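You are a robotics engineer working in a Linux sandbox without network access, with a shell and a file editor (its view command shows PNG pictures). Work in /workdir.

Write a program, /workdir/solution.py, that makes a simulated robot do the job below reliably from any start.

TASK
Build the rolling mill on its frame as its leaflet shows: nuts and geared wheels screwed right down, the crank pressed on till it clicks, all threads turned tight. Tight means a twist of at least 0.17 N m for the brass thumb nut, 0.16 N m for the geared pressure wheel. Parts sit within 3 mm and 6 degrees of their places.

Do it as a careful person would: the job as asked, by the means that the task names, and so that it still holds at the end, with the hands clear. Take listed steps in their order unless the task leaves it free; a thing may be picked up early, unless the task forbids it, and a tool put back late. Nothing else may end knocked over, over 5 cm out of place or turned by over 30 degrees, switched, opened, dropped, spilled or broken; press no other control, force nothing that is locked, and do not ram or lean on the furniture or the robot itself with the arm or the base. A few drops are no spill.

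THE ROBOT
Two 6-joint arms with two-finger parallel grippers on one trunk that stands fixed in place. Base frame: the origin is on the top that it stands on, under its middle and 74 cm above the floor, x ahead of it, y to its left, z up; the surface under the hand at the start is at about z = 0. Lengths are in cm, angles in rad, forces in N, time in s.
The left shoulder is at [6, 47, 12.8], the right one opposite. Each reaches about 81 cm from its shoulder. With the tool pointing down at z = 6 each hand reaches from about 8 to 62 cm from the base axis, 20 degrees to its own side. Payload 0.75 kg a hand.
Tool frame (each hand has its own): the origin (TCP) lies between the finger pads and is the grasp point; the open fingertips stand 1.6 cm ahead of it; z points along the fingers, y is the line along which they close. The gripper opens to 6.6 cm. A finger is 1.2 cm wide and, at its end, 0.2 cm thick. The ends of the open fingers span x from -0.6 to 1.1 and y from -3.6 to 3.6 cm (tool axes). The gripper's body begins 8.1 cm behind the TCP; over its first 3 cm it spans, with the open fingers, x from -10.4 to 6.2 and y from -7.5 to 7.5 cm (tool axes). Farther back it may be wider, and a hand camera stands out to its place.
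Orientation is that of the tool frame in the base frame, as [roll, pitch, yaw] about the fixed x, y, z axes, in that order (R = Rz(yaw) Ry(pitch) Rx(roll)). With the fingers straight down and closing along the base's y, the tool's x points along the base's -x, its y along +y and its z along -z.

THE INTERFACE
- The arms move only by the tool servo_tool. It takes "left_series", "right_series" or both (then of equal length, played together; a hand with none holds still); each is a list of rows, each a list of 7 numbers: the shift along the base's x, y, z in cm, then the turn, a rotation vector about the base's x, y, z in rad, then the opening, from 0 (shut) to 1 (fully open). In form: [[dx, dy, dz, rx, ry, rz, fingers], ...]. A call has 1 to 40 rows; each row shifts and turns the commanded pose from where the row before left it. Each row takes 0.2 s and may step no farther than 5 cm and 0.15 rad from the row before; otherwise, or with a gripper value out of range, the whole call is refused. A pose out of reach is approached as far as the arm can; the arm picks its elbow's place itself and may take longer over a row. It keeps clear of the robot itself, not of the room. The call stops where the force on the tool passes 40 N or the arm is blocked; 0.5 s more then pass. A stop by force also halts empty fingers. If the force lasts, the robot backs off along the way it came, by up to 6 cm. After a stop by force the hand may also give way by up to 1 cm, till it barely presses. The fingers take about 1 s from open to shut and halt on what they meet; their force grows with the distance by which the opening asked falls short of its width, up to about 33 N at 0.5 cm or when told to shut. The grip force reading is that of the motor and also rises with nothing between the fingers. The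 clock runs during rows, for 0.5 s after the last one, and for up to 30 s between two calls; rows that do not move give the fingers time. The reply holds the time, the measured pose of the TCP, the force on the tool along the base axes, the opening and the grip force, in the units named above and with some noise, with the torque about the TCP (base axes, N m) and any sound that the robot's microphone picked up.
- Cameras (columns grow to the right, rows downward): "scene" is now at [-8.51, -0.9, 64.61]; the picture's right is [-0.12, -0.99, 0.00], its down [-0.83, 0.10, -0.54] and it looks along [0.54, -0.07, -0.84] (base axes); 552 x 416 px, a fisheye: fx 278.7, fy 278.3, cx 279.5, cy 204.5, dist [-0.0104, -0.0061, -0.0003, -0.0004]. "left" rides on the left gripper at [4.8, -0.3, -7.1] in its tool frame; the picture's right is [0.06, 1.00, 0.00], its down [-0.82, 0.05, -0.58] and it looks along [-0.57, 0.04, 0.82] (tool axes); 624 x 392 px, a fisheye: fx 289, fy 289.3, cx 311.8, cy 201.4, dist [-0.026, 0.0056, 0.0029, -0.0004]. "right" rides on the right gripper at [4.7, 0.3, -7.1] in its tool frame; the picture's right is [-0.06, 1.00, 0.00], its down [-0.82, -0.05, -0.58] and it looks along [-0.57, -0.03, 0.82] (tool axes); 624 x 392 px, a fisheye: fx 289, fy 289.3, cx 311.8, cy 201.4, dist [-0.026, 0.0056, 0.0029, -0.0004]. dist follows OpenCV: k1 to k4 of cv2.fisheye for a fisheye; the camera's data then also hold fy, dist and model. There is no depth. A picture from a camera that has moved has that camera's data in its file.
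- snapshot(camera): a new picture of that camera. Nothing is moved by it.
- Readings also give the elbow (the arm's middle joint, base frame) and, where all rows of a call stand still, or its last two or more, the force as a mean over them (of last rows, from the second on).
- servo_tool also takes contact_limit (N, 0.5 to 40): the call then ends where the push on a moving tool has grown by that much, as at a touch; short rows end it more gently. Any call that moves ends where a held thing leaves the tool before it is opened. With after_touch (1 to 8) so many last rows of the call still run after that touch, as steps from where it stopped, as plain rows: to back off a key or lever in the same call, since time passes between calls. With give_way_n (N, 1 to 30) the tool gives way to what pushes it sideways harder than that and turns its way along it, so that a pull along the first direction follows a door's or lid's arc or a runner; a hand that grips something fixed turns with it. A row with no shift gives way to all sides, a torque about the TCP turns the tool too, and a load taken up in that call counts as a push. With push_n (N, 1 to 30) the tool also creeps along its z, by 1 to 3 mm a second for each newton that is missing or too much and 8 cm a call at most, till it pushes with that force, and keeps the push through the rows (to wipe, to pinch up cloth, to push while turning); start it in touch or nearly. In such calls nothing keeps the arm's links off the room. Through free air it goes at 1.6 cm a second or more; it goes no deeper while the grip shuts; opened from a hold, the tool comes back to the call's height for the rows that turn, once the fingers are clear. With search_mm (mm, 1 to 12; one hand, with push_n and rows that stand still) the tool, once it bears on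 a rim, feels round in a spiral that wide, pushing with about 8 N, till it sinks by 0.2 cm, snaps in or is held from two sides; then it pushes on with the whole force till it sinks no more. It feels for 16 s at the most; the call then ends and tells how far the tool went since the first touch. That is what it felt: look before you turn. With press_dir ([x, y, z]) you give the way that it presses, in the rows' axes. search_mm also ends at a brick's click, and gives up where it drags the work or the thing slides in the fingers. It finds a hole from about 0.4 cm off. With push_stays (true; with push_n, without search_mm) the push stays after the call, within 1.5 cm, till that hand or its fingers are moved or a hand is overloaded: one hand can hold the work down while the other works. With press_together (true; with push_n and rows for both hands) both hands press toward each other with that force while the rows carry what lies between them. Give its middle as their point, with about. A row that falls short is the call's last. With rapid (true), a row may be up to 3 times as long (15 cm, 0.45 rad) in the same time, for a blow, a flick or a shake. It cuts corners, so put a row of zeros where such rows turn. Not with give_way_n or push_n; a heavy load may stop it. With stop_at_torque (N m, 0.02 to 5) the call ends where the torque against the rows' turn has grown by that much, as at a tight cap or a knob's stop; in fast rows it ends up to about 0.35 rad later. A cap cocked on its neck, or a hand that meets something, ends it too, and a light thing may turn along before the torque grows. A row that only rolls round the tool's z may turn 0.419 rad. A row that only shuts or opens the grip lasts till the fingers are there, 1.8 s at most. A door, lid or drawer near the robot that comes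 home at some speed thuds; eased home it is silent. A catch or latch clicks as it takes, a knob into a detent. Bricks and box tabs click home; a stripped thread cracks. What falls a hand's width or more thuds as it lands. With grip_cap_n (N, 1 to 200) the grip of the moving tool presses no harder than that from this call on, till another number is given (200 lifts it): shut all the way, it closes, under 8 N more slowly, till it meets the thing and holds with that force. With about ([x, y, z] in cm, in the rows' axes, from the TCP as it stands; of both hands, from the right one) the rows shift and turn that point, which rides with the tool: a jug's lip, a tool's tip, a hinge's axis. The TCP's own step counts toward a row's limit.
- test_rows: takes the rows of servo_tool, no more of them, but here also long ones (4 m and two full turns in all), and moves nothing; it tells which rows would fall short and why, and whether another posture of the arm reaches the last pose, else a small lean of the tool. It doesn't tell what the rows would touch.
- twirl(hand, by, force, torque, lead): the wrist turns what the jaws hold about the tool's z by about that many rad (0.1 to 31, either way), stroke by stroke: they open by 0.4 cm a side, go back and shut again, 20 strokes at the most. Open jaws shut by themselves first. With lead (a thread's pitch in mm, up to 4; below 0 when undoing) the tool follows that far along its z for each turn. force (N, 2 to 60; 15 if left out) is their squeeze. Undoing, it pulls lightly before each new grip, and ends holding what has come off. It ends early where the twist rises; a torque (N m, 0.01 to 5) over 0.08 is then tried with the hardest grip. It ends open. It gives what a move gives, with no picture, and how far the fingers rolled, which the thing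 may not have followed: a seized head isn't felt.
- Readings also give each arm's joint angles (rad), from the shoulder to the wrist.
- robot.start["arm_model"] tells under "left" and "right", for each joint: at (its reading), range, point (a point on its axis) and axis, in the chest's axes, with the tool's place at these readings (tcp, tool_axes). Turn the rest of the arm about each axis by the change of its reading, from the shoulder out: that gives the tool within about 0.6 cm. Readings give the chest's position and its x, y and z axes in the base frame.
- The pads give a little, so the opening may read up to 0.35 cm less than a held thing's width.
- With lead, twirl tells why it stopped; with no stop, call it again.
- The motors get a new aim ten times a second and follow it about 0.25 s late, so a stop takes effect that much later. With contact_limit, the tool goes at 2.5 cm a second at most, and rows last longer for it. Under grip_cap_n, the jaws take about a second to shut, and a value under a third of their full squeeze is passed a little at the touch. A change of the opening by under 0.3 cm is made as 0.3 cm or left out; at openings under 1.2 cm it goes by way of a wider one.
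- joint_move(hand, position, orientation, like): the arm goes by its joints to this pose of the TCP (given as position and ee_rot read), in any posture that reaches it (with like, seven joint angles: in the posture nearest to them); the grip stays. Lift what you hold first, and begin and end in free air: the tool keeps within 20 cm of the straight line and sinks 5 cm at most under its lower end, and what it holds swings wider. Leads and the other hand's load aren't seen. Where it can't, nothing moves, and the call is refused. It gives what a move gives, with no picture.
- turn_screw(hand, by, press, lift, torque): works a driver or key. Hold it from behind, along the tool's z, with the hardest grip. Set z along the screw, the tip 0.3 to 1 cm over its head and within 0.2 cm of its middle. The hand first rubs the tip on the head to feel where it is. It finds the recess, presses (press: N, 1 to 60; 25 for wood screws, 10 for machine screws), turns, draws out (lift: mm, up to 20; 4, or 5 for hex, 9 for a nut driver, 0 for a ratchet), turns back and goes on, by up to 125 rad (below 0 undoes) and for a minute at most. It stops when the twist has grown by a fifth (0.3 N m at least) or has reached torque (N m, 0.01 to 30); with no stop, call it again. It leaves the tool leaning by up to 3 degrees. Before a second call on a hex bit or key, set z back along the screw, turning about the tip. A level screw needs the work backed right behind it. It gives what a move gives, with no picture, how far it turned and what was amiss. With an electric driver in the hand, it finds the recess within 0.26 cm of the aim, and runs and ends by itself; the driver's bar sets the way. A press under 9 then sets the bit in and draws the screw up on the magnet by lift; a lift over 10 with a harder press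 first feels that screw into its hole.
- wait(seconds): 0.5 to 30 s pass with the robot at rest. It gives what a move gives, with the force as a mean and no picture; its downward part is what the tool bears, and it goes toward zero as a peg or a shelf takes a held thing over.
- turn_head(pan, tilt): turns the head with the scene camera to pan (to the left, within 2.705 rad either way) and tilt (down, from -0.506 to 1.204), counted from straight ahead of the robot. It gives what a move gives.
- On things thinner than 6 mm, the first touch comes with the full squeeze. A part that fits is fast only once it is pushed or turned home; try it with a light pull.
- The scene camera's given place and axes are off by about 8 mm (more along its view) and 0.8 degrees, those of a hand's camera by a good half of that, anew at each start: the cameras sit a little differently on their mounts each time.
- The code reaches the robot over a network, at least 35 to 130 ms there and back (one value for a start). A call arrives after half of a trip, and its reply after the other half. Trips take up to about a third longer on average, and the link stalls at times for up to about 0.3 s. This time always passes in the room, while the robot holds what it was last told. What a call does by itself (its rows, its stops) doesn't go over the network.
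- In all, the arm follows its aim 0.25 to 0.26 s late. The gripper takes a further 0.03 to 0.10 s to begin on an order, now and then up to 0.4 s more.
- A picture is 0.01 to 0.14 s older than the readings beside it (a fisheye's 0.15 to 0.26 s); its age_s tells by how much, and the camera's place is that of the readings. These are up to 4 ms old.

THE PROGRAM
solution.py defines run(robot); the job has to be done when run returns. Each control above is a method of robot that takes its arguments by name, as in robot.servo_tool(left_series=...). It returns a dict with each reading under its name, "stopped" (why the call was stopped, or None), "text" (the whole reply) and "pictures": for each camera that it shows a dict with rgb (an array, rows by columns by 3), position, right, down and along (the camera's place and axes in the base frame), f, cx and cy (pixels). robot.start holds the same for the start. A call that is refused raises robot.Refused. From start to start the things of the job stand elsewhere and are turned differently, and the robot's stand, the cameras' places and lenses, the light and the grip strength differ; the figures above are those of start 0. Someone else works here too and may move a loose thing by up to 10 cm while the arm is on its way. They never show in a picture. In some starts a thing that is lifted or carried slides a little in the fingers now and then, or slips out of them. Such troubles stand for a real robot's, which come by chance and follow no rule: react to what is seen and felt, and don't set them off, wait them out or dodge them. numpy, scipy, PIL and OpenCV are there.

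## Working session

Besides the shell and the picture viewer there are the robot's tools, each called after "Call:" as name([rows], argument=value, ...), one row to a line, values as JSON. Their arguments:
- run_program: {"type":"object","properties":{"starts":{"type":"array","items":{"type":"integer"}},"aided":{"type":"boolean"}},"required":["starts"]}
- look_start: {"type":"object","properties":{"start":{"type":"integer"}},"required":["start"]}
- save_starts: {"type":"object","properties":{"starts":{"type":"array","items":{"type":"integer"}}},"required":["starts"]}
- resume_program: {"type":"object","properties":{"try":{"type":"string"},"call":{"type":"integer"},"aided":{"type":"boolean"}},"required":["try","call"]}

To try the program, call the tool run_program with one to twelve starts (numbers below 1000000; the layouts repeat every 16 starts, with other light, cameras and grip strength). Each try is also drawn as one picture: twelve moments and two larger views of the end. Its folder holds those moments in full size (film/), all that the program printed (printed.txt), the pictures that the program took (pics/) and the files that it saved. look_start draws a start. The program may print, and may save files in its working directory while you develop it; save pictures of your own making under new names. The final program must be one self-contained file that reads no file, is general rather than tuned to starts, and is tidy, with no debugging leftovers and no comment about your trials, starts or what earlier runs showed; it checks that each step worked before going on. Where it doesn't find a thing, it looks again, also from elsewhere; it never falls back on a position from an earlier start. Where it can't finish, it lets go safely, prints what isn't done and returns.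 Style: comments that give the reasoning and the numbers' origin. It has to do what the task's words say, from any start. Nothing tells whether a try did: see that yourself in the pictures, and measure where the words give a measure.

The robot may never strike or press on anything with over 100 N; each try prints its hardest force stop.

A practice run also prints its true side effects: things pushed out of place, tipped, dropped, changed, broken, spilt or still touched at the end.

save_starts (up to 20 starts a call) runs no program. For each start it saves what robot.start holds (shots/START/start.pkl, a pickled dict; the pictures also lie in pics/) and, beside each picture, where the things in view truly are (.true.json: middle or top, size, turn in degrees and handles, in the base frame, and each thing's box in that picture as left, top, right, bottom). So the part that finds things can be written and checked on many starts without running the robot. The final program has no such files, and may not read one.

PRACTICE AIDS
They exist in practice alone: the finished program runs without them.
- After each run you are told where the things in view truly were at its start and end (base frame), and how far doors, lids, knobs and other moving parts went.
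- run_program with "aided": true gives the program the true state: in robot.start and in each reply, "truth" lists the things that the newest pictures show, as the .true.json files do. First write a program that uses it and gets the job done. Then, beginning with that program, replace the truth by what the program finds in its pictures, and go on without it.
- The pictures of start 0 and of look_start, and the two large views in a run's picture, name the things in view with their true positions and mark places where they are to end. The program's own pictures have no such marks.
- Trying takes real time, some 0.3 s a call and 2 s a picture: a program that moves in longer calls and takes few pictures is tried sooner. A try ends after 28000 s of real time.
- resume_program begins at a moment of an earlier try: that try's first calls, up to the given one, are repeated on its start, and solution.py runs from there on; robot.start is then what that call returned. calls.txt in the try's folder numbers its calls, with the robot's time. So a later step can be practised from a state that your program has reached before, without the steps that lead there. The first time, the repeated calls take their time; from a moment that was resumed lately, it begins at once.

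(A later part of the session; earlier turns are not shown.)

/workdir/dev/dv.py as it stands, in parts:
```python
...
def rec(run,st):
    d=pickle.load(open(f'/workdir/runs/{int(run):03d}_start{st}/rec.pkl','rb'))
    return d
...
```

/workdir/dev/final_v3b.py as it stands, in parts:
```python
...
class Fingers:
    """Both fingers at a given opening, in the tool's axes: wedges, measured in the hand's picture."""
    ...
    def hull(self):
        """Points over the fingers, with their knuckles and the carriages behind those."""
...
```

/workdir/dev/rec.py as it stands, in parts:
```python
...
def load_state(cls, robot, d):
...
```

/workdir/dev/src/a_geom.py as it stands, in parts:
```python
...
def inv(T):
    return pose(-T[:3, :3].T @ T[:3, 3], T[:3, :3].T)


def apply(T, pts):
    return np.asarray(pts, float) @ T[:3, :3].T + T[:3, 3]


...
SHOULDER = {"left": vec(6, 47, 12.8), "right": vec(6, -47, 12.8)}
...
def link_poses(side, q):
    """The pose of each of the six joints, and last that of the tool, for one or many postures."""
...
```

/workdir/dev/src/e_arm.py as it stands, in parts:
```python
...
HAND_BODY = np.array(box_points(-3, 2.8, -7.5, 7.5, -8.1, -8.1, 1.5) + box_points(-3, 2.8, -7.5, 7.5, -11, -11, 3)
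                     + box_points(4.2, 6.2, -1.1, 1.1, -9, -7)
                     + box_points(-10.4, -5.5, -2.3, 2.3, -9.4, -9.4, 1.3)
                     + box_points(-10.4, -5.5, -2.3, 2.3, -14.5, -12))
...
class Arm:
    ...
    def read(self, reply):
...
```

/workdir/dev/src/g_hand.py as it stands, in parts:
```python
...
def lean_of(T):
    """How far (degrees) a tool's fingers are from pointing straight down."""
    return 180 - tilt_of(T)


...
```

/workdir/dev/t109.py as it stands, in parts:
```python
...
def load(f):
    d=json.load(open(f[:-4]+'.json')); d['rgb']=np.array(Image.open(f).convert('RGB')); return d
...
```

```bash
cd /workdir/dev; ./lg 37 218 "===== crank side wheel 2" "^#\|^steer" 60 | cut -c1-150; sed -n '/^class Room/,/^class \|^def /p' src/b_shape.py
```

```text
===== crank side wheel 2 1718.70 855
 anew 7.16 7.25
locate crank .58 .86 196.00 [-.15 -.15 .09] .13
locate crank .52 .87 255.00 [ .02 .01 -.02] .44
pick error [-.03 .07 .06]
grip 1.70 1.70 28.10
lifted 3 [-.1 -.08 2.68] [-.5, .3, -3.9]
held crank .39 .84 226.00 [ .03 -.03 .01 -.55 -.38 .31]
held crank .39 .83 222.50 [-. .01 -.01 .16 .21 .02]
TROUBLE the wheel seems to lie where no hand can get at it
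===== crank side wheel 3 1743.70 871
 fits 1.82(14,-19,-0 t0 n616) 1.81(14,-19,-0 t0 n616) 1.58(14,-19,-0 t0 n618) 1.58(14,-19,-0 t0 n616) 1.28(14,-25,-0 t0 n471)
LOST wheel 880 16
 fits .86(5,-13,5 t90 n107) .85(5,-14,5 t90 n106) .81(1,-8,3 t97 n191) .75(5,-13,5 t91 n106) .64(11,-28,1 t31 n70)
 fits .89(5,-12,5 t92 n107) .86(5,-13,5 t90 n107) .85(5,-14,5 t90 n106) .81(1,-8,3 t97 n191) .79(5,-13,5 t90 n108)
CLOSE [ 7.63 -12.33 5.05] .89 1
 fits 1.00(3,-16,3 t82 n132) .84(5,-14,3 t90 n134) .83(1,-16,3 t84 n118) .82(5,-15,3 t90 n127) .82(6,-4,3 t90 n204)
 fits 1.00(3,-16,3 t82 n132) .89(3,-16,4 t83 n126) .84(5,-14,3 t90 n134) .83(1,-16,3 t84 n118) .83(1,-16,3 t83 n117)
CLOSE [ 7.63 -12.33 5.05] .89 2
 fits .93(0,-16,3 t84 n245) .82(1,-16,3 t90 n273) .78(1,-16,3 t90 n260) .77(5,-14,3 t90 n256) .76(5,-15,3 t90 n252)
 fits .93(0,-16,3 t84 n245) .92(1,-16,3 t84 n242) .85(1,-16,3 t84 n252) .82(1,-16,3 t90 n273) .78(1,-16,3 t90 n260)
CLOSE [ 4.11 -7.42 2.66] .81 1
 fits 1.03(2,-1,11 t86 n164) 1.02(11,-7,2 t85 n141) 1.00(1,-16,3 t86 n141) 1.00(11,-2,2 t85 n101) .99(-4,-10,12 t90 n98)
 fits 1.16(1,-16,2 t83 n136) 1.03(2,-1,11 t86 n164) 1.02(11,-7,2 t85 n141) 1.00(1,-16,3 t86 n141) 1.00(11,-2,2 t85 n101)
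CLOSE [ 4.11 -7.42 2.66] .81 2
 fits .72(6,-4,3 t90 n379) .69(1,-15,2 t83 n320) .65(12,-1,1 t70 n265) .62(12,-4,1 t72 n324) .61(1,-15,2 t83 n320)
 fits .72(6,-4,3 t90 n379) .69(1,-15,2 t83 n320) .65(12,-1,1 t70 n265) .63(1,-15,2 t82 n316) .62(12,-4,1 t72 n324)
 fits 1.41(14,-20,0 t0 n662) 1.36(14,-20,0 t0 n859) 1.23(14,-20,0 t1 n662) 1.17(14,-20,0 t1 n856) 1.02(14,-23,0 t0 n780)
LOST wheel 901 26
 fits .75(12,5,2 t87 n108) .71(-2,-20,6 t160 n613) .70(12,4,3 t90 n118) .68(11,4,3 t86 n111) .68(12,4,3 t90 n121)
 fits 1.40(-1,-19,6 t176 n674) 1.23(-1,-19,6 t174 n672) .86(12,4,3 t85 n106) .77(-1,-20,6 t167 n666) .75(12,5,2 t87 n108)
fetch crank side wheel right lean 56.03 [. . 2.8] [ -.65 -19.21 6. ] tilt 175.80 relay (array([-14.15, -20.61, 2.83]), 90.0)
 anew 2.28 3.11 1.28 4.70
locate wheel .34 .82 257.00 [-. .34 -.19] 81.63
fetch crank side wheel right lean 56.34 [. . 2.8] [ -.66 -18.86 5.81] tilt 179.91 relay (array([-14.15, -20.61, 2.83]), 90.0)
 anew 4.60 4.80 1.14 1.26 2.02 2.39 4.60
locate wheel .33 .84 254.00 [-.14 -.13 .09] .76
locate wheel .37 .82 272.50 [-.02 .07 -.02] .46
pick error [-.15 -.04 .05]
grip .83 .96 27.30
lifted 3 [ . -.03 2.96] [-.8, .2, -3.3]
held wheel .40 .83 256.00 [-.01 .03 -.06 .63 -.13 .47]
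 held alternatives .28 .28 .28 .28 .28
held wheel .28 .76 259.50 [-.01 .02 .02 -.51 .11 -.28]
fetch crank side wheel right lean 56.25 [. . 4.9] [-14.15 -20.61 2.83] tilt 90.00 relay (array([-19.74, -8.68, . ]), .0)
 anew 1.05 1.18 .58 .63
locate wheel .12 .56 236.50 [ 4.25 1.28 -2.55] 176.86
TROUBLE the wheel is not where it was
===== crank side wheel 4 1921.80 921
LOST wheel 928 16
 fits 1.44(-14,-20,2 t87 n473) 1.40(-14,-20,3 t90 n472) 1.39(-14,-20,3 t90 n470) 1.33(-14,-20,2 t88 n465) 1.30(-14,-20,2 t87 n456)
fetch crank side wheel right lean 53.97 [. . 4.9] [-13.99 -20.26 2.38] tilt 87.38 relay (array([-19.74, -8.68, . ]), .0)
 anew 1.78 1.78 .78 .69 .99 1.01
locate wheel .31 .26 234.50 [-.23 .23 -.07] 3.18
TROUBLE the wheel is not where it was
===== crank side wheel 5 1952.90 929
LOST wheel 936 16
 fits 1.19(-14,-20,3 t90 n478) 1.17(-14,-20,2 t86 n436) 1.16(-14,-20,3 t90 n479) 1.12(-14,-20,2 t86 n437) 1.12(-14,-20,2 t91 n480)
 fits 1.19(-14,-20,3 t90 n478) 1.19(-14,-20,2 t86 n430) 1.18(-14,-20,2 t89 n454) 1.17(-14,-20,2 t87 n447) 1.17(-14,-20,2 t89 n471)
CLOSE [-11.08 -20.07 2.51] 1.19 1
class Room:
    """What a hand must keep clear of: the bench, and the boxes or cylinders round some prisms."""

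    FAR = 3.0       # gaps wider than this are not told apart

    def __init__(self, placed):
        prisms = [(q, X @ q.T @ pose((q.lo + q.hi) / 2)) for group, X in placed for q in group]
        self.T = np.array([T for _, T in prisms])
        self.half = np.array([(q.hi - q.lo) / 2 for q, _ in prisms])
        self.is_round = np.array([q.is_round for q, _ in prisms])
        extent = np.einsum("mij,mj->mi", np.abs(self.T[:, :3, :3]), self.half) + self.FAR
        self.lo, self.hi = self.T[:, :3, 3] - extent, self.T[:, :3, 3] + extent

    def gaps(self, pts, radii=0.0):
        """How far balls of those radii round the points are from everything."""
        p, r = pts.reshape(-1, 3), np.broadcast_to(radii, pts.shape[:-1]).ravel()
        gap, lo, hi = np.minimum(p[:, 2] - r, self.FAR), p - r[:, None], p + r[:, None]
        near = np.flatnonzero(((hi.max(0) > self.lo) & (lo.min(0) < self.hi)).all(1))
        i, m = np.nonzero((lo[:, 2:] < self.hi[near, 2]) & (lo[:, 1:2] < self.hi[near, 1])
                          & (hi[:, 1:2] > self.lo[near, 1]) & (lo[:, :1] < self.hi[near, 0])
                          & (hi[:, :1] > self.lo[near, 0]))
        m = near[m]
        local = np.abs(np.einsum("nji,nj->ni", self.T[m, :3, :3], p[i] - self.T[m, :3, 3]))
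        local[:, 0] = np.where(self.is_round[m], np.hypot(local[:, 0], local[:, 1]), local[:, 0])
        local[:, 1] *= ~self.is_round[m]
        out = local - self.half[m]
        np.minimum.at(gap, i, np.linalg.norm(np.maximum(out, 0), axis=1) + np.minimum(out.max(1), 0) - r[i])
        return gap.reshape(pts.shape[:-1])
```

```bash
cd /workdir/runs; for r in 029 032 035; do for d in ${r}_*; do echo "$d: $(grep -v 'mill is built' $d/printed.txt | sed -E 's/the //g; s/ out of fingers//; s/is not where it was/moved/' | tr '\n' ';' | cut -c1-230)"; done; done; cd ../dev; grep -n -i "roll" src/c_models.py; sed -n '/^class Fingers/,$p' src/c_models.py
```

```text
029_start102: feed guide: guide slipped;
029_start103: crank side nut: nut moved;crank: crank has not clicked;
029_start104: gear guard: guard slipped;
029_start105: 
029_start106: crank side shoe: shoe slipped;
029_start107: 
029_start108: crank side saddle: saddle moved;
029_start110: 
032_start109: crank side saddle: saddle moved;crank side nut: nut slipped;Stopped: nut is nowhere to be seen. Not done: crank side nut, gear side wheel, crank side wheel, tee handle, crank.;
032_start111: crank side wheel: wheel moved;crank side wheel: wheel moved;
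032_start112: 
032_start113: 
032_start114: 
032_start115: crank side saddle: saddle moved;crank: crank has shifted too far in fingers;
032_start116: 
032_start118: gear guard: guard has shifted too far in fingers;gear side nut: nut slipped;
035_start117: 
035_start119: gear side shoe: shoe moved;
035_start120: crank side saddle: saddle slipped;
035_start121: feed guide: guide slipped;feed guide: hand met something on its way to guide;feed guide: fingers shut to 4.3 cm on guide, which is 2.18 cm wide;
035_start122: crank side shoe: shoe slipped;crank side nut: fingers shut to 0.0 cm on nut, which is 2.27 cm wide;
035_start123: bridge: bridge slipped;bridge: bridge moved;gear side nut: nut slipped;gear side nut: gear side nut does not catch its thread;crank side nut: fingers shut to 0.0 cm on nut, which is 2.27 cm wide;
035_start124: crank side shoe: shoe moved;
035_start126: feed guide: guide slipped;feed guide: fingers shut to 3.5 cm on guide, which is 2.36 cm wide;feed guide: fingers shut to 3.5 cm on guide, which is 2.36 cm wide;feed guide: fingers shut to 3.5 cm on guide, which is 2.36 cm wide;fee
36:def roll_shape(gear_paint, with_stub):
83:    """The rolls' wooden rest; their barrels lie at x = -3.3 and 3.3."""
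96:    "drive roll": roll_shape("brass", True),
97:    "top roll": roll_shape("black", False),
110:IN_CRADLE = {"cradle": np.eye(4), "drive roll": shift(-3.3, 0, 2.74), "top roll": shift(3.3, 0, 2.74)}
111:SHAPES["rolls"] = Shape([Prism(q.loops, q.lo[2], q.hi[2], q.paint, X @ q.T)
113:SHAPES["rolls"].core = next(q for q in SHAPES["rolls"].prisms if q.paint == "brass")
133:    "drive roll": [(90, 90)], "top roll": [(90, 90)],
class Fingers:
    """Both fingers at a given opening, in the tool's axes: wedges, measured in the hand's picture."""

    def __init__(self, opening):
        self.half = opening / 2
        self.middle = vec(PAD_X, 0, TIP)

    def corner(self, s, back, outer, near):
        """A point on one of a finger's four long edges, `back` cm behind its tip."""
        return vec(0.825 + 0.197 * back if near else -0.163 - 0.362 * back,
                   s * (self.half + (0.177 + 0.446 * back if outer else 0.102 * back)), TIP - back)

    def seen_edges(self, eye):
        p, t = [], []
        for s in SIGNS:
            for a, b, n in (((0.1, 0, 0), (7, 0, 0), 50), ((0.1, 1, 1), (5, 1, 1), 50), ((0, 0, 0), (0, 0, 1), 12)):
                a, b = self.corner(s, *a), self.corner(s, *b)
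                p += [a + k * (b - a) for k in spread(0, 1, 1 / n)]
                t += [unit(b - a)] * n
        return np.array(p), np.array(t), np.ones(len(p), bool)

    def hull(self):
        """Points over the fingers, with their knuckles and the carriages behind those."""
        points = []
        for s, outer, back in itertools.product(SIGNS, (0, 1),
                                                (0, 0.6, 1.2, 1.9, 2.6, 3.4, 4.2, 5, 5.8, 6.6, 7.6, 8.6, 9.6)):
            a, b = (self.corner(s, min(back, 6.6), outer, near) for near in (0, 1))
            points += [(x, a[1], TIP - back) for x in np.linspace(a[0], 2.8 if back > 5 else b[0], 2 + outer)]
        return np.array(points)

    def sweep(self, pts, width):
        """Which points the fingers would meet as they shut to a width."""
        x, y, back = pts[:, 0], np.abs(pts[:, 1]), np.minimum(TIP - pts[:, 2], 6.6)
        (x0, inner, _), (x1, outer, _) = self.corner(1, back, 0, 0), self.corner(1, back, 1, 1)
        return ((back > 0) & (x > x0 - 0.2) & (x < np.where(back > 5, 2.8, x1) + 0.2)
                & (y > inner - self.half + width / 2 + 0.1) & (y < outer))

    def hides(self, pts, eye, margin=0.06):
        hidden = np.zeros(len(pts), bool)
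        for s in SIGNS:
            flanks = [(0, -s, -0.102, self.half), (0, s, 0.446, -self.half - 0.177), (-1, 0, 0.362, -0.163)]
            wedge = flanks + [(1, 0, 0.197, -0.825), (0, 0, 1, 0), (0, 0, -1, -12)]
            knuckle = flanks + [(1, 0, 0, -2.9), (0, 0, 1, 5.3), (0.7, 0, 0.7, 2.3), (0, 0, -1, -12)]
            for planes in (np.array(wedge), np.array(knuckle)):
                a = (pts - TIP * EZ) @ planes[:, :3].T + planes[:, 3] - margin
                b = (eye - TIP * EZ) @ planes[:, :3].T + planes[:, 3] - margin
                t = a / (a - b + 1e-12)
                enter = np.where(a > 0, np.where(b < 0, t, 2), 0).max(1)
                hidden |= enter < np.where((a <= 0) & (b > 0), t, 1).min(1)
        return hidden
```

```bash
cd /workdir/dev; sed -n '/^def roll/,/^$/p' src/c_models.py; sed -n '/^class Arm/,$p' src/e_arm.py | sed -n '/def gaps/,/def spin/p' | grep -v "# DEV"
```

```text
def roll_shape(gear_paint, with_stub):
    """A barrel with four wire grooves, its two journals, its gear and perhaps the crank's stub."""
    def piece(r, y0, y1, paint="steel"):
        return rod(r, -y1, -y0, paint, T=ALONG_Y)
    lands = [piece(1.74, *span)
             for span in ((-0.48, 2.78), (-1.1, -0.73), (-1.62, -1.3), (-2.15, -1.79), (-2.78, -2.27))]
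    return Shape(lands + [piece(0.8, 2.78, 5.6), piece(0.8, -5.4, -2.78), piece(1.9, 5.6, 6.79, gear_paint)]
                 + [piece(0.58, -7.35, -5.4)] * with_stub, vague=[piece(1.68, -2.3, -0.4)])

    def gaps(self, room, postures, opening=None, load=None):
        """For each posture, the least gap to the room; `load` is a (shape, pose in the tool's axes)."""
        links = link_poses(self.side, np.atleast_2d(postures) + self.zeros)
        hand = [Fingers(self.width if opening is None else opening).hull(), HAND_BODY]
        if load:
            hand.append(apply(load[1], load[0].skin[::len(load[0].skin) // 70]))
        hand = np.vstack(hand)
        shoulder, elbow, wrist, tcp = (links[j][:, None, :3, 3] for j in (1, 2, 3, 6))
        chain = [a + (b - a) * np.array(shares)[:, None] for a, b, shares in (
            (wrist, tcp, (0.15, 0.3)), (elbow, wrist, np.linspace(0, 1, 8)), (shoulder, elbow, (0.4, 0.6, 0.8)))]
        points = np.concatenate([hand @ links[6][:, :3, :3].transpose(0, 2, 1) + tcp] + chain, 1)
        radii = np.where(np.arange(points.shape[1]) < len(hand), 0, LINK_RADIUS)
        return room.gaps(apply(self.base, points), radii).min(1)

    def send(self, postures, leads, rest=0, **options):
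        """One row for each posture, commanded with its lead, then `rest` rows that stand still."""
        commands = [q - self.sag(q) + lead for q, lead in zip([self.q, *postures], [self.lead, *leads])]
        poses, rows, fingers = forward(self.side, commands), [], float(np.clip(self.opening / FULL_OPENING, 0, 1))
        for A, B in zip(poses, poses[1:]):
            step = np.concatenate([B[:3, 3] - A[:3, 3], log_rot(B @ inv(A))])
            most = 0.415 if np.allclose(A[:3, 2:], B[:3, 2:]) else 0.148     # a pure roll may be longer
            n = max(1, math.ceil(norm(step[:3]) / 4.9), math.ceil(norm(step[3:]) / most))
            rows += [(step / n).tolist() + [fingers]] * n
        rows += [[0.0] * 6 + [fingers]] * rest
        for i in range(0, len(rows), 40):
            reply = self.read(self.robot.servo_tool(**{self.side + "_series": rows[i:i + 40]}, **options))
            if reply["stopped"]:
                break
        # A stop puts the command back to about where the tool is.
        self.lead = np.zeros(6) if reply["stopped"] else commands[-1] + self.sag(self.q) - self.q
        thing = self.held
        if thing and ("left the tool" in str(reply["stopped"]) or self.width < 0.4 * thing.grasp.width):
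            self.held = None
            self.bear(0)
            thing.lose()
            raise Trouble(f"the {thing.kind} slipped out of the fingers")
        return reply

    def follow(self, postures, free=True, **options):
        """Goes through postures with friction made up for, and comes to rest.

        A joint's command changes sides only when the joint has some way to go in the new direction."""
        play, mark, sides = self.play(postures[-1]), self.q, [np.zeros(6)]
        for q in postures:
            moves = (np.abs(q - mark) > 0.1 * play) | ((q - mark) * sides[-1] > 0)
            sides.append(np.where(moves, np.sign(q - mark), sides[-1]))
            mark = np.where(moves, q, mark)
        leads, steps = np.array(sides[1:]) * play, np.diff([self.q, *postures], axis=0)
        reply = self.send(postures, leads, 2, **options)
        if free and not reply["stopped"]:
            # A joint that has just moved freely trails by its play; the rest of its error lies in
            # where the command is thought to be, and is put right by saying so.
            last = np.abs(np.where(np.cumprod(leads[::-1] == leads[-1], 0), steps[::-1], 0).sum(0))
            self.lead = np.where(last > 2 * play + 0.004, leads[-1], np.clip(self.lead, -play, play))
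        return reply

    def press(self, q, point, force):
        """Aims at a posture, and beyond it by what the joints give under a force (N) at a point."""
        torques = force @ jacobian(self.side, q + self.zeros, inv(self.base) @ pose(point))[:3]
        lead = GIVE * torques + np.tanh(2 * GIVE * torques / self.play(q)) * self.play(q)
        return self.send(np.linspace(self.q, q, 6)[1:], np.linspace(self.lead, lead, 6)[1:], 2)

    def paced(self, corners, pace):
        """Postures along straight lines in joint space, one to a row: slow at corners and at full stretch."""
        postures = []
        for a, b in zip([self.q, *corners], corners):
            fine = np.linspace(a, b, 17)
            poses = forward(self.side, fine)
            rows = np.cumsum([0] + [
                max(np.abs(b - a).max() / 16 / JOINT_STEP, norm(B[:3, 3] - A[:3, 3]) / ROW_SHIFT,
                    math.radians(angle_between(A, B)) / ROW_TURN) / (pace * np.clip((q[2] - 0.3) / 0.5, 0.3, 1))
                for q, A, B in zip(fine, poses, poses[1:])])
            done = np.cumsum([0.4] + [1] * math.ceil(rows[-1] - 1.1) + [0.5, 0.2])
            postures += [a + (b - a) * s for s in np.interp(done * rows[-1] / done[-1], rows, np.linspace(0, 1, 17))]
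        return postures

    def line(self, T, step, start=None):
        """Postures that take the tool straight to T, `step` cm to a row."""
        A = self.tool(start)
        n = max(1, math.ceil(max(norm(T[:3, 3] - A[:3, 3]), angle_between(A, T) / 4) / step))
        postures = [inverse(self.side, inv(self.base) @ blend(A, T, (i + 1) / n)) for i in range(n)]
        if any(q is None or self.slack(q - self.zeros) < -0.12 for q in postures):
            raise Trouble(f"the {self.side} arm can't follow that line")
        return [q - self.zeros for q in postures]

    def nudge(self, T, pivot, step, least=1.0):
        """Postures for a short way to T, exact at the pivot and up to a degree off in their lean.

        A stiff joint that would have less than its play to go can't be placed that finely, so it
        stays where it is and the joints beyond it make up for that."""
        q, free = self.line(T, 99)[-1], np.ones(6, bool)
        J = jacobian(self.side, q + self.zeros, inv(self.base) @ pose(pivot)) * vec(1, 1, 1, 2, 2, 2)[:, None]
        for j in (0, 1, 2):
            if abs(q[j] - self.q[j]) < least * self.play(q)[j] * (0.4 if j == 2 else 1):
                free[j], rows = False, np.arange(6) != (2 if j == 2 and not free[1] else 6)
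                q[free] += np.linalg.lstsq(J[rows][:, free], J[rows, j] * (q[j] - self.q[j]), rcond=None)[0]
                q[j] = self.q[j]
        return np.linspace(self.q, q, 1 + len(self.line(T, step)))[1:]

    @property
    def roll(self):
        """The last joint's angle (rad), counted clockwise as seen along the fingers."""
        return ROLL_SIGN[self.side] * self.q[5]

    @property
    def twist(self):
        """The torque (N m) against a clockwise roll of the hand, with the joint's own friction."""
        return -np.dot(self.torque, forward(self.side, self.q)[:3, 2])

    def spin(self, angle, rate=0.4, **options):
```

```bash
cd /workdir/dev; ./lg 37 218 "===== crank side wheel 5" "^#\|^steer\|fits\|CLOSE\|LOST" 45 | cut -c1-150; echo; ./lg 37 211 "===== crank side wheel 2" "^#\|^steer\|fits\|CLOSE\|LOST" 26 | cut -c1-150; echo;  ./lg 37 222 "===== gear side shoe 1" "^#\|^steer\|fits\|CLOSE\|LOST" 26 | cut -c1-150; grep -h "stopped" ../runs/037_start211/log.txt | grep -i "40\|force" | grep -v torque | cut -c1-200 | head
```

```text
===== crank side wheel 5 1952.90 929
fetch crank side wheel right lean 56.26 [. . 5.15] [-14.02 -20.25 2.87] tilt 90.01 relay (array([-19.74, -8.68, . ]), .0)
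 anew .91 .64 1.25 .72 .64 .64
locate wheel .13 .54 232.50 [ 4.46 1.72 -2.84] 178.12
TROUBLE the wheel is not where it was
===== crank side wheel 6 2002.80 943
fetch crank side wheel left lean 4.72 [. . 2.8] [-40.7 23.88 2.91] tilt 94.46 relay (array([-9.5 , 13.28, .49]), 63.0)
 anew 2.45 2.98 .82 1.35 3.14 2.34 .60
locate wheel .28 .82 170.00 [ 5.84 4.47 -.43] 90.50
fetch crank side wheel left lean 44.91 [. . 5.15] [-34.85 28.35 2.48] tilt 89.91 relay (array([-19.74, -8.68, . ]), .0)
 anew 2.07 1.96 .80 1.57 1.61 1.62 1.51
locate wheel .18 .80 185.00 [-. -.01 -.01] .73
locate wheel .19 .80 184.00 [-.01 -.02 .01] .09
pick error [ 4.37 1.27 -6.84]
TROUBLE the hand met something on its way to the wheel
===== crank side wheel 7 2203.30 1010
fetch crank side wheel left lean 44.79 [. . 4.9] [-34.86 28.32 2.48] tilt 89.79 relay (array([-19.74, -8.68, . ]), .0)
 anew 1.45 1.45 .72 .94 2.68 1.34 .73
locate wheel .24 .75 201.00 [-6.01 -4.53 -. ] 88.98
fetch crank side wheel left lean .07 [. . 2.8] [-40.87 23.79 2.48] tilt 90.07 relay (array([-17.88, -6.57, .49]), 63.0)
 anew 2.36 2.31 .69 1.07 2.29 2.33 .87
locate wheel .21 .79 185.00 [-.27 .17 -.03] .35
locate wheel .24 .72 195.50 [ . -.21 -.02] .50
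pick error [ 1.76 -3.65 -7.61]
TROUBLE the hand met something on its way to the wheel
===== crank side wheel 8 2224.30 1020
fetch crank side wheel left lean 10.94 [. . 2.8] [-41.14 23.75 2.43] tilt 90.31 relay (array([-17.22, 11.32, .49]), 63.0)
 anew 3.28 2.75 .78 1.83 2.79 3.61 .70
locate wheel .33 .68 185.00 [-.23 .31 .12] 1.00
locate wheel .38 .63 186.00 [-.01 .11 -.28] .61
pick error [-.08 -.04 -1.04]
TROUBLE the hand met something on its way to the wheel
===== crank side wheel 9 2239.90 1028
fetch crank side wheel left lean 10.54 [. . 2.8] [-41.38 24.17 2.28] tilt 90.71 relay (array([-9.5 , 13.28, .49]), 63.0)
 anew 1.85 1.38 .97 1.67 1.29 1.32 .81
locate wheel .24 .44 220.00 [.25 .07 .02] .60
TROUBLE the wheel is not where it was
Traceback (most recent call last):
 File "solution.py", line 2408, in run
 persist(seat.name, job.fit, seat)
 ~~~~~~~^^^^^^^^^^^^^^^^^^^^^^^^^^
 File "solution.py", line 2303, in persist
 raise Missing(f"ten tries at the {name} have failed")
<run_path>.Missing: ten tries at the crank side wheel have failed


===== crank side wheel 2 1692.30 897
fetch crank side wheel right lean 11.30 [. . 2.8] [ 35. -33.69 5.94] tilt 179.91 relay (array([-18.39, -5.05, 6. ]), 180.0)
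 anew 6.17 6.37 1.13 1.32 1.31 1.22 6.33
locate wheel .42 .99 222.50 [ .11 .02 -.09] .06
locate wheel .43 .99 249.00 [ .06 .01 -.01] .15
pick error [ .62 . -3.39]
TROUBLE the hand met something on its way to the wheel
===== crank side wheel 3 1714.00 909
fetch crank side wheel right lean 11.34 [. . 2.8] [ 35.17 -33.67 5.84] tilt 179.82 relay (array([-18.39, -5.05, 6. ]), 180.0)
 anew 6.03 6.38 1.02 1.29 1.29 1.21 6.10
locate wheel .41 .99 226.00 [-.02 -.02 .02] .15
locate wheel .41 .98 261.50 [-.02 .04 -.04] .15
pick error [ .24 -.03 -3.32]
TROUBLE the hand met something on its way to the wheel
===== crank side wheel 4 1726.60 917
fetch crank side wheel right lean 11.46 [. . 2.8] [ 35.13 -33.64 5.82] tilt 179.79 relay (array([-18.36, -9.05, 6. ]), 180.0)
 anew 8.90 9.06 .97 1.03 1.03 .81 8.87
locate wheel .62 .99 208.50 [ .03 -.06 .11] .17
locate wheel .58 .98 225.50 [-. -.05 -.05] .70
pick error [ .13 .08 -.12]
grip .84 .96 33.00
lifted 3 [ .15 -.01 3.23] [5.8, .7, -2.7]
held wheel .48 .89 174.50 [-.02 .01 .01 .02 -.36 -.29]
held wheel .42 .79 173.50 [-. . -.01 .04 -.12 .02]
fetch crank side wheel right lean 67.50 [. . 2.8] [-18.36 -9.05 6. ] tilt 180.00 relay (array([-11.72, -11.1 , .49]), 63.0)
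 anew 3.85 3.79 2.35 1.06 2.93 2.76 3.79

===== gear side shoe 1 537.50 278
fetch gear side shoe left lean 11.24 [. . 1.65] [-28.67 9.58 .01] tilt .01 relay False
 anew 3.34 3.18
locate shoe .36 .80 127.00 [-.12 -.07 -. ] 1.40
locate shoe .36 .80 136.50 [ .04 .08 -.01] 1.05
pick error [ .21 .04 -4.05]
TROUBLE the hand met something on its way to the shoe
===== gear side shoe 2 579.20 292
fetch gear side shoe left lean 22.40 [. . 1.65] [-28.75 9.59 -.01] tilt .10 relay False
 anew 1.85 1.84
locate shoe .43 .28 122.50 [ .05 -. -.05] 1.19
locate shoe .41 .37 133.50 [-.04 .15 -.18] .66
pick error [ . -.08 -2.38]
TROUBLE the hand met something on its way to the shoe
===== gear side shoe 3 587.80 300
fetch gear side shoe left lean 22.35 [. . 1.65] [-28.73 9.74 -.25] tilt .18 relay False
 anew 6.61 6.66
locate shoe .62 .90 135.00 [-.03 -.08 .15] .20
locate shoe .64 .92 154.50 [-.05 .04 -.01] .11
pick error [-.01 .05 -3.21]
TROUBLE the hand met something on its way to the shoe
===== gear side shoe 4 601.00 308
fetch gear side shoe left lean 33.77 [. . 1.65] [-28.81 9.69 -.11] tilt .02 relay False
 anew 3.01 3.00
locate shoe .43 .53 134.50 [ .15 -.07 .12] .51
locate shoe .46 .44 143.00 [ .02 -.01 .11] .08
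#213 servo_tool t=414.6 stopped in row 9 (left hand): the force on the tool changed by as much as was asked; the commanded pose now lies on the row's line, as far along as the tool got | stopped in ro
#904 servo_tool t=1708.4 stopped in row 7 (right hand): the force on the tool passed its limit at 64 N (the readings are from after the stop); the commanded pose is now the measured one | stopped in r
#906 servo_tool t=1710.3 stopped in row 6 (right hand): the force on the tool passed its limit at 59 N (the readings are from after the stop); the commanded pose is now the measured one | stopped in r
#914 servo_tool t=1722.9 stopped in row 3 (right hand): the force on the tool passed its limit at 54 N (the readings are from after the stop); the commanded pose is now the measured one | stopped in r
```

```bash
cd /workdir/dev; grep -h "^#2[89][0-9] \|^#30[0-8] " ../runs/037_start222/log.txt | grep -v snap | cut -c1-330 | grep -i "stop\|short\|clear\|reach" | head -5; cd ../runs; grep -l "met something" 0[23]*/printed.txt; grep -h "shoe" 036_start206/log.txt | grep fetch | cut -c1-130; grep -hi "itself\|own body\|collid" 03*/log.txt | cut -c1-40 | wc -l;  grep -li "itself\|own body\|collid" 0[23]*/log.txt
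```

```text
#287 servo_tool t=574.0 None | left hand out of reach, approached as far as the arm can: row 2 (row 2: the arm would meet the robot's body; short by 0.7 cm and 0.0 rad)
#289 servo_tool t=575.9 None | left hand out of reach, approached as far as the arm can: row 5 (row 5: the arm would meet the robot's body; short by 0.6 cm and 0.017 rad)
#295 servo_tool t=583.0 None | left hand out of reach, approached as far as the arm can: row 4 (row 4: the arm would meet the robot's body; short by 0.4 cm and 0.0 rad)
#297 servo_tool t=584.5 None | left hand out of reach, approached as far as the arm can: row 4 (row 4: the arm would meet the robot's body; short by 0.6 cm and 0.0 rad)
#303 servo_tool t=596.2 None | left hand out of reach, approached as far as the arm can: row 3 (row 3: the arm would meet the robot's body; short by 0.5 cm and 0.0 rad)
035_start121/printed.txt
036_start201/printed.txt
037_start211/printed.txt
037_start218/printed.txt
037_start222/printed.txt
fetch gear side shoe left lean 0.01 [0.   0.   1.65] [11.22 20.07 -0.01] tilt 0.01 relay False
fetch gear side shoe left lean 0.19 [0.   0.   1.65] [11.26 20.02 -0.09] tilt 0.19 relay False
fetch crank side shoe left lean 56.25 [0.   0.   1.65] [-28.68   9.57  -0.04] tilt 0.01 relay False
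0
```

```bash
cd /workdir/runs; grep -c "robot's body" 0[23]*/log.txt | grep -v ":0"; cd ../dev; cat > t118.py <<'E'
from dv import *
import a_geom; a_geom.ECHO=False
# postures at which the robot refused for its body, against those it took
for run,st in ((37,222),(37,218),(36,206)):
    d=rec(run,st);j=load_state(Job,None,d['state'])
    for i,(n,kw,r) in enumerate(d['calls']):
        if n!='servo_tool': continue
        side='left' if 'left_series' in kw else 'right';arm=j.arms[side=='right'];arm.robot=None;arm.held=None
        arm.read(r);L=link_poses(side,arm.q)
        T=L[6];sh=SHOULDER[side]
        pts=apply(T,np.vstack([Fingers(arm.width).hull(),HAND_BODY]));dd=np.hypot(*(pts-sh)[:,:2].T);k=dd.argmin()
        bad="robot's body" in r['text']
        if bad or dd[k]<9: print(st,i,side,'BAD' if bad else 'ok ',(T[:3,3]-sh*(1,1,0)).round(1),'lean',round(lean_of(T)),'nearest',dd[k].round(1),(pts[k]-sh*(1,1,0)).round(1),arm.q)
E
python t118.py | cut -c1-170 | head -50; grep -n "HAND_BODY =" -A3 src/*.py; grep -n "def slack" -A8 src/e_arm.py; grep -n "def joints" -A8 src/e_arm.py
```

```text
027_start10/log.txt:3
036_start207/log.txt:1
037_start210/log.txt:2
037_start218/log.txt:11
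037_start222/log.txt:6
222 285 left ok  [ -1.  -15.3   9.8] lean 10 nearest 8.1 [ 1.3 -8.  18.3] [ 1.45 -0.54  2.53  0.14  1.26  0.92]
222 287 left BAD [ -1.  -15.1   8.4] lean 10 nearest 8.0 [ 1.1 -7.9 17. ] [ 1.46 -0.52  2.56  0.14  1.21  0.93]
222 289 left BAD [ -1.4 -14.9   6.4] lean 10 nearest 7.7 [ 0.7 -7.7 15. ] [ 1.48 -0.48  2.62  0.15  1.11  0.94]
222 290 left ok  [ -1.4 -14.9   6.3] lean 10 nearest 7.8 [ 0.7 -7.7 14.9] [ 1.48 -0.48  2.62  0.15  1.11  0.94]
222 291 left ok  [ -1.4 -14.9   6.3] lean 10 nearest 7.8 [ 0.7 -7.7 14.9] [ 1.48 -0.48  2.62  0.15  1.11  0.94]
222 292 left ok  [ -0.8 -15.4  10.4] lean 10 nearest 8.3 [ 1.3 -8.2 19. ] [ 1.45 -0.54  2.5   0.14  1.29  0.95]
222 295 left BAD [ -0.4 -15.3   5.8] lean 21 nearest 9.5 [ 3.3 -8.9 14.5] [ 1.26 -0.32  2.56  0.27  1.19  0.64]
222 297 left BAD [ -1.  -15.    4.2] lean 21 nearest 9.0 [ 2.7 -8.6 12.8] [ 1.3  -0.29  2.61  0.29  1.1   0.64]
222 298 left ok  [ -1.  -14.9   4.2] lean 21 nearest 9.0 [ 2.7 -8.5 12.8] [ 1.3  -0.29  2.61  0.29  1.11  0.64]
222 299 left ok  [ -1.  -14.9   4.2] lean 21 nearest 8.9 [ 2.7 -8.5 12.8] [ 1.3  -0.29  2.61  0.29  1.11  0.64]
222 303 left BAD [ -0.6 -15.1   7. ] lean 21 nearest 9.0 [ 2.9 -8.5 15.7] [ 1.27 -0.36  2.55  0.28  1.24 -2.47]
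222 305 left BAD [ -1.3 -14.9   5.3] lean 21 nearest 8.6 [ 2.2 -8.3 14. ] [ 1.3  -0.33  2.59  0.29  1.16 -2.47]
222 306 left ok  [ -1.3 -14.8   5.3] lean 21 nearest 8.6 [ 2.2 -8.3 14.1] [ 1.3  -0.33  2.59  0.29  1.16 -2.46]
222 307 left ok  [ -1.3 -14.8   5.3] lean 21 nearest 8.6 [ 2.2 -8.3 14.1] [ 1.3  -0.33  2.59  0.29  1.16 -2.46]
218 522 left BAD [  1.5 -45.2   2.7] lean 2 nearest 36.8 [  0.4 -36.8  13.5] [ 1.55  0.45  1.63 -0.02  1.04  2.04]
218 523 left BAD [  1.5 -45.1   2.3] lean 2 nearest 36.8 [  0.4 -36.8  13.1] [ 1.55  0.46  1.63 -0.02  1.03  2.05]
218 584 left ok  [ 5.1 -3.3 28.5] lean 14 nearest 1.9 [ 1.9 -0.1 36.8] [ 0.85 -0.82  2.04 -0.1   2.15 -0.27]
218 993 left ok  [ 4.9 -3.6 28.4] lean 14 nearest 1.7 [ 1.7 -0.3 36.7] [ 0.87 -0.82  2.04 -0.09  2.15 -0.25]
218 999 left ok  [-15.2  -6.2  16.7] lean 5 nearest 7.7 [-7.3 -2.3 27.1] [ 2.69 -0.7   2.37  0.06  1.4   2.02]
218 1001 left ok  [-15.3  -7.4  11.4] lean 6 nearest 8.2 [-7.2 -4.  21.7] [ 2.78 -0.64  2.52 -0.09  1.19  1.18]
218 1003 left BAD [-16.1  -7.5  11.3] lean 8 nearest 11.6 [-9.1 -7.1 20.3] [ 2.82 -0.47  2.42 -0.1   1.29  0.9 ]
218 1005 left BAD [-16.1  -7.5  11.3] lean 8 nearest 11.6 [-9.1 -7.1 20.3] [ 2.82 -0.47  2.42 -0.1   1.29  0.9 ]
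218 1007 left BAD [-16.1  -7.5  11.3] lean 8 nearest 11.6 [-9.2 -7.1 20.3] [ 2.82 -0.47  2.42 -0.1   1.29  0.9 ]
218 1011 left BAD [-20.4  -6.8  11.4] lean 26 nearest 18.7 [-18.1  -4.5  20.3] [ 2.93 -0.09  2.14 -0.12  1.53  0.33]
218 1013 left BAD [-20.4  -6.8  11.5] lean 26 nearest 18.7 [-18.1  -4.5  20.3] [ 2.93 -0.09  2.14 -0.12  1.54  0.33]
218 1015 left BAD [-20.5  -6.6  11.4] lean 26 nearest 18.7 [-18.2  -4.4  20.3] [ 2.94 -0.09  2.14 -0.12  1.54  0.33]
218 1017 left BAD [-20.5  -6.6  10.9] lean 24 nearest 18.5 [-18.1  -4.1  19.7] [ 2.92 -0.1   2.16 -0.1   1.5   0.37]
218 1025 left BAD [-16.2  -8.5   4.3] lean 9 nearest 11.3 [-8.5 -7.5 12.6] [ 2.52 -0.3   2.57  0.16  0.97  0.79]
218 1029 left BAD [-16.6  -9.8   9.1] lean 8 nearest 13.4 [-11.4  -6.9  16.4] [ 2.48 -0.4   2.45  0.14  1.16  0.12]
206 19 left ok  [16.3 -2.6 27.3] lean 5 nearest 8.8 [ 8.8 -0.  35.5] [ 0.07 -0.6   1.96  0.08  1.82 -2.11]
src/e_arm.py:20:HAND_BODY = np.array(box_points(-3, 2.8, -7.5, 7.5, -8.1, -8.1, 1.5) + box_points(-3, 2.8, -7.5, 7.5, -11, -11, 3)
src/e_arm.py-21-                     + box_points(4.2, 6.2, -1.1, 1.1, -9, -7)
src/e_arm.py-22-                     + box_points(-10.4, -5.5, -2.3, 2.3, -9.4, -9.4, 1.3)
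src/e_arm.py-23-                     + box_points(-10.4, -5.5, -2.3, 2.3, -14.5, -12))
84:    def slack(q):
85-        """How far (rad) a posture is from the joints' stops and from a straight elbow or wrist."""
86-        return min((q - JOINT_MIN).min() - 0.05, (JOINT_MAX - q).min() - 0.05,
87-                   q[2] - 0.42, q[4] - 0.25, 2.1 - abs(q[3]))
88-
89-    def eased(self, T, pivot, length=ARM_LENGTH):
90-        """The pose T, leant about a point just so far that the wrist is within the arm's length."""
91-        shoulder = apply(self.base, SHOULDER[self.side])
92-        for _ in range(3):
78:    def joints(self, T):
79-        """The readings at which the tool is truly at T; None if the arm can't work there."""
80-        q = inverse(self.side, inv(self.base) @ T)
81-        return q - self.zeros if q is not None and self.slack(q - self.zeros) > 0 else None
82-
83-    @staticmethod
84-    def slack(q):
85-        """How far (rad) a posture is from the joints' stops and from a straight elbow or wrist."""
86-        return min((q - JOINT_MIN).min() - 0.05, (JOINT_MAX - q).min() - 0.05,
```

```bash
cd /workdir/dev; cat t58.py; grep -n "LINK_RADIUS =\|UPPER_ARM\b.*=" src/*.py; sed -n '/def open_pixels/,/^$/p' src/*.py; sed -n '/^class Shape/,/def /p' src/b_shape.py; grep -h "^#52[23] " ../runs/037_start218/log.txt | cut -c1-260; grep -h "robot's body" ../runs/027_start10/log.txt | cut -c1-260
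```

```text
# Monte Carlo: parts dropped near the frame at their stage -> is there a plan?
from dv import *
import builtins
rng=np.random.default_rng(int(sys.argv[2]));d=rec(27,sys.argv[1]);res={}
for si in (1,2,4,7,8,9,10,12,14,15,16):
    seat=SEATS[si];out=[]
    for n in range(8):
        j=load_state(Job,None,d['marks'][seat.name][1])
        t=[t for t in j.things if t.kind==seat.kind and not t.fitted][0];room=j.room(t)
        while True:
            r=rng.integers(len(RESTS[t.kind]));p=rng.normal(size=2)*(9,12)
            X=flat(*p,rng.uniform(0,360))@shift(*-apply(RESTS[t.kind][r],t.shape.middle)[:2])@RESTS[t.kind][r]
            if -8.4<p[0]<5.4 and -9.4<p[1]<10.7: X=shift(z=PLATE_TOP)@X
            if room.gaps(apply(shift(z=.1)@X,t.shape.skin)).min()>0: break
        t.X=X;pl=j.plan(t,seat)
        out.append('ok' if pl else f"NO({p[0]:.0f},{p[1]:.0f} r{r} {LOG[-1].split('picks')[1].split()[0]})")
    print(seat.name,*out,flush=True)
src/a_geom.py:158:UPPER_ARM, FOREARM, HAND = vec(5.955, 0, 30.0), 30.0, 19.98
    def open_pixels(self, others=(), within=100):
        """A quarter-size mask of the pixels that look past the fingers and `others` to the bench."""
        uv = np.dstack(np.meshgrid(np.arange(2, self.w + 2, 4), np.arange(2, self.h + 2, 4)))
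        rays = self.rays(uv.reshape(-1, 2)) @ self.T[:3, :3].T
        far = np.minimum((self.T[2, 3] - 1.3) / np.maximum(-rays[:, 2], 1e-3), within)
        return self.shows(self.T[:3, 3] + rays * far[:, None], others).reshape(uv.shape[:2])

class Shape:
    """A union of prisms. Those in `vague` hide things and have a colour, but no edge to go by."""

    def __init__(self, prisms, vague=(), gap=0.12):
#522 servo_tool t=945.0 None | left hand out of reach, approached as far as the arm can: row 5 (row 5: the arm would meet the robot's body; short by 0.5 cm and 0.0 rad)
#523 servo_tool t=946.0 None | left hand out of reach, approached as far as the arm can: row 2 (row 2: the arm would meet the robot's body; short by 0.3 cm and 0.0 rad)
#411 servo_tool t=755.8 None | left hand out of reach, approached as far as the arm can: row 4 (row 4: the arm would meet the robot's body; short by 0.4 cm and 0.0 rad)
#412 servo_tool t=756.8 None | left hand out of reach, approached as far as the arm can: row 1 (row 1: the arm would meet the robot's body; short by 0.5 cm and 0.0 rad)
#413 servo_tool t=757.8 None | left hand out of reach, approached as far as the arm can: row 1 (row 1: the arm would meet the robot's body; short by 0.4 cm and 0.0 rad)
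```

```bash
cd /workdir/dev; cat > t119.py <<'E'
from dv import *
import a_geom; a_geom.ECHO=False
rows=[]
for f in sorted(glob.glob('/workdir/runs/0[23][67]_start*/rec.pkl')):
    d=pickle.load(open(f,'rb'))
    if not d.get('state'): continue
    j=load_state(Job,None,d['state'])
    for i,(n,kw,r) in enumerate(d['calls']):
        if n!='servo_tool' or 'text' not in r: continue
        side='left' if 'left_series' in kw else 'right';arm=j.arms[side=='right'];arm.held=None
        arm.read(r);L=link_poses(side,arm.q);T=L[6]
        pts=apply(T,np.vstack([Fingers(arm.width).hull(),HAND_BODY]));dd=np.hypot(pts[:,0]+3.5,pts[:,1]);k=dd.argmin()
        bad="robot's body" in r['text']
        if (bad and dd[k]<14) or dd[k]<7: rows.append((round(dd[k],1),f[14:26],i,side,'BAD' if bad else 'ok ',T[:3,3].round(1),round(lean_of(T)),pts[k].round(1),apply(inv(T),pts[k]).round(1)))
last=None
for r in sorted(rows,key=lambda r:r[1:3]):
    if r[4]=='BAD' or not last or last[1]!=r[1] or r[2]-last[2]>6 or r[0]<last[0]-0.3: print(*r);last=r
E
python t119.py | cut -c1-150 | head -50
```

```text
5.6 026_start0/r 296 left ok  [ 9.3 -3.7 17.4] 10 [ 2.  -1.1 25.2] [ 6.2  1.1 -9. ]
7.0 026_start0/r 303 left ok  [10.6 -4.  12.5] 10 [ 3.3 -1.4 20.3] [ 6.2  1.1 -9. ]
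6.8 026_start0/r 833 right ok  [14.6  1.5  8.4] 41 [ 2.6  2.9 14.8] [ -3.    7.5 -11. ]
5.6 026_start0/r 839 right ok  [12.5  3.5  9.5] 39 [ 0.4  4.1 15.8] [ -3.    7.5 -11. ]
4.3 026_start3/r 387 right ok  [ 8.5 -7.1 19.9] 2 [-1.6 -3.9 29.4] [-10.4  -2.3  -9.4]
4.0 026_start3/r 394 right ok  [ 8.6 -6.6 15.4] 2 [-1.5 -3.5 25. ] [-10.4  -2.3  -9.4]
5.4 026_start9/r 434 right ok  [ 5.3 -8.5  9.4] 2 [-1.8 -5.1 17.8] [-3.   7.5 -8.1]
4.6 027_start10/ 407 left ok  [7.3 2.  9.7] 2 [ 0.9  1.4 18.6] [ 6.2 -1.1 -9. ]
4.7 027_start10/ 411 left BAD [7.4 1.9 3.1] 2 [ 1.   1.2 12. ] [ 6.2 -1.1 -9. ]
4.7 027_start10/ 412 left BAD [7.5 1.9 3. ] 2 [ 1.1  1.2 11.9] [ 6.2 -1.1 -9. ]
4.7 027_start10/ 413 left BAD [7.5 1.8 2.9] 2 [ 1.   1.2 11.9] [ 6.2 -1.1 -9. ]
6.9 027_start11/ 306 right ok  [10.5 -7.1 16.7] 11 [ 2.7 -3.  27.8] [-10.4   2.3  -9.4]
6.1 027_start11/ 308 right ok  [10.1 -6.2 12. ] 12 [ 2.2 -2.2 23.1] [-10.4   2.3  -9.4]
5.7 027_start11/ 310 right ok  [ 9.7 -6.   9.6] 12 [ 1.9 -2.  20.8] [-10.4   2.3  -9.4]
5.5 027_start11/ 722 right ok  [12.7 -2.4  5.9] 33 [ 1.5 -2.4 13.6] [  2.8  -7.5 -11. ]
6.7 027_start11/ 729 right ok  [13.7 -3.5  3.7] 34 [ 2.3 -3.4 11.1] [  2.8  -7.5 -11. ]
6.6 027_start13/ 31 left ok  [ 6.  10.5  9.8] 2 [ 0.1  5.5 18.2] [ 2.8 -7.5 -8.1]
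6.1 027_start13/ 33 left ok  [ 5.4 10.2  5.4] 3 [-0.4  5.2 13.8] [ 2.8 -7.5 -8.1]
6.2 027_start13/ 244 left ok  [ 7.4 -8.5 20.4] 10 [ 1.7 -3.4 28.3] [ 6.2 -1.1 -9. ]
4.7 027_start14/ 742 left ok  [12.7 -0.  13.4] 35 [ 1.1 -0.5 20.6] [ -3.   -7.5 -11. ]
5.3 027_start2/r 304 right ok  [ 6.1 -8.6 17.4] 11 [-0.6 -4.5 25.2] [ 1.4  7.5 -8.1]
4.6 027_start2/r 306 right ok  [ 6.4 -7.5 12.5] 11 [-1.4 -4.  20. ] [ 2.8  7.5 -8.1]
5.5 027_start6/r 268 right ok  [ -3.2 -15.4  19.5] 22 [-4.9 -5.3 28.5] [  2.8   7.5 -11. ]
6.8 027_start8/r 74 left ok  [10.5 -1.5  5.2] 4 [ 3.3  0.2 13.6] [ 1.3 -7.5 -8.1]
6.8 027_start8/r 82 right ok  [11.6  0.5 10. ] 5 [ 3.3  0.1 20.4] [ -0.1   7.5 -11. ]
6.7 027_start8/r 120 left ok  [10.5 -1.1  5.7] 3 [ 3.2  0.6 14. ] [ 1.4 -7.5 -8.1]
6.7 027_start8/r 128 right ok  [11.5  0.4 10.5] 4 [ 3.2  0.1 20.9] [ -0.1   7.5 -11. ]
6.7 027_start8/r 205 left ok  [10.4 -1.9  6.4] 5 [ 3.2 -0.1 14.7] [ 1.4 -7.5 -8.1]
6.6 027_start8/r 213 right ok  [11.4  0.4 11.2] 4 [ 3.1  0.  21.6] [ -0.1   7.5 -11. ]
6.8 027_start8/r 328 left ok  [10.5 -1.4  5.8] 4 [ 3.3  0.2 14.1] [ 1.3 -7.5 -8.1]
6.7 027_start8/r 336 right ok  [11.5  0.5 10.3] 4 [ 3.2  0.1 20.7] [ -0.1   7.5 -11. ]
5.4 027_start9/r 478 right ok  [ 5.4 -8.4  9.4] 2 [-1.7 -5.1 17.8] [-3.   7.5 -8.1]
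5.1 027_start9/r 482 right ok  [ 5.  -8.4  2.1] 1 [-2.1 -4.9 10.3] [-3.   7.5 -8.1]
6.9 036_start200 119 right ok  [11.9 -2.6 10.4] 4 [ 3.4 -0.1 20.8] [ -3.    7.5 -11. ]
5.7 036_start200 969 right ok  [  6.6 -13.3   5.1] 66 [-4.4 -5.6  7.3] [  2.8   7.5 -11. ]
6.4 036_start201 582 left ok  [ 5.9 -8.3  9.5] 2 [ 1.7 -3.6 18.6] [ 6.2 -1.1 -9. ]
6.4 036_start201 589 left ok  [ 6.1 -7.9  4.6] 3 [ 1.9 -3.4 13.7] [ 6.2 -1.1 -9. ]
6.4 036_start201 609 left ok  [12.   3.7  4.8] 2 [ 2.6 -2.2 19. ] [-10.4  -2.3 -14.5]
5.7 036_start201 735 right ok  [12.3 -6.3  7.1] 44 [ 0.4 -4.2 13.3] [  2.8   7.5 -11. ]
6.0 036_start201 766 right ok  [13.3 -2.4  5. ] 30 [ 2.3 -1.5 13. ] [ -3.    7.5 -11. ]
7.0 036_start204 469 right ok  [15.6  2.2  8.1] 45 [ 3.4  1.1 13.9] [  2.8   7.5 -11. ]
6.4 036_start205 31 left ok  [ 5.9 10.3  9.6] 2 [-0.1  5.4 18. ] [ 2.8 -7.5 -8.1]
6.1 036_start205 33 left ok  [ 5.4 10.2  5.3] 3 [-0.4  5.3 13.7] [ 2.8 -7.5 -8.1]
5.0 036_start207 744 left ok  [12.  -5.7  4.9] 45 [-0.2 -3.7 10.7] [  2.8  -7.5 -11. ]
4.0 036_start207 797 left BAD [14.9 -1.1  7.1] 19 [ 0.5  0.1 17.6] [-10.4  -0.  -14.5]
3.3 036_start207 803 left ok  [14.1 -0.3  8.7] 18 [-0.3 -0.9 19.5] [-10.4   2.3 -14.5]
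5.9 037_start210 321 left ok  [16.5  6.8  4.1] 35 [-0.3  5.  10.1] [-10.4   2.3 -14.5]
5.6 037_start210 327 left ok  [14.2  7.   5.3] 34 [-2.5  5.5 11.7] [-10.4   2.3 -14.5]
5.1 037_start210 380 right ok  [ 5.9 -8.5 17. ] 11 [-0.8 -4.3 24.8] [ 1.3  7.5 -8.1]
4.7 037_start210 382 right ok  [ 6.6 -7.6 12.5] 11 [-1.2 -4.1 20.1] [ 2.8  7.5 -8.1]
```

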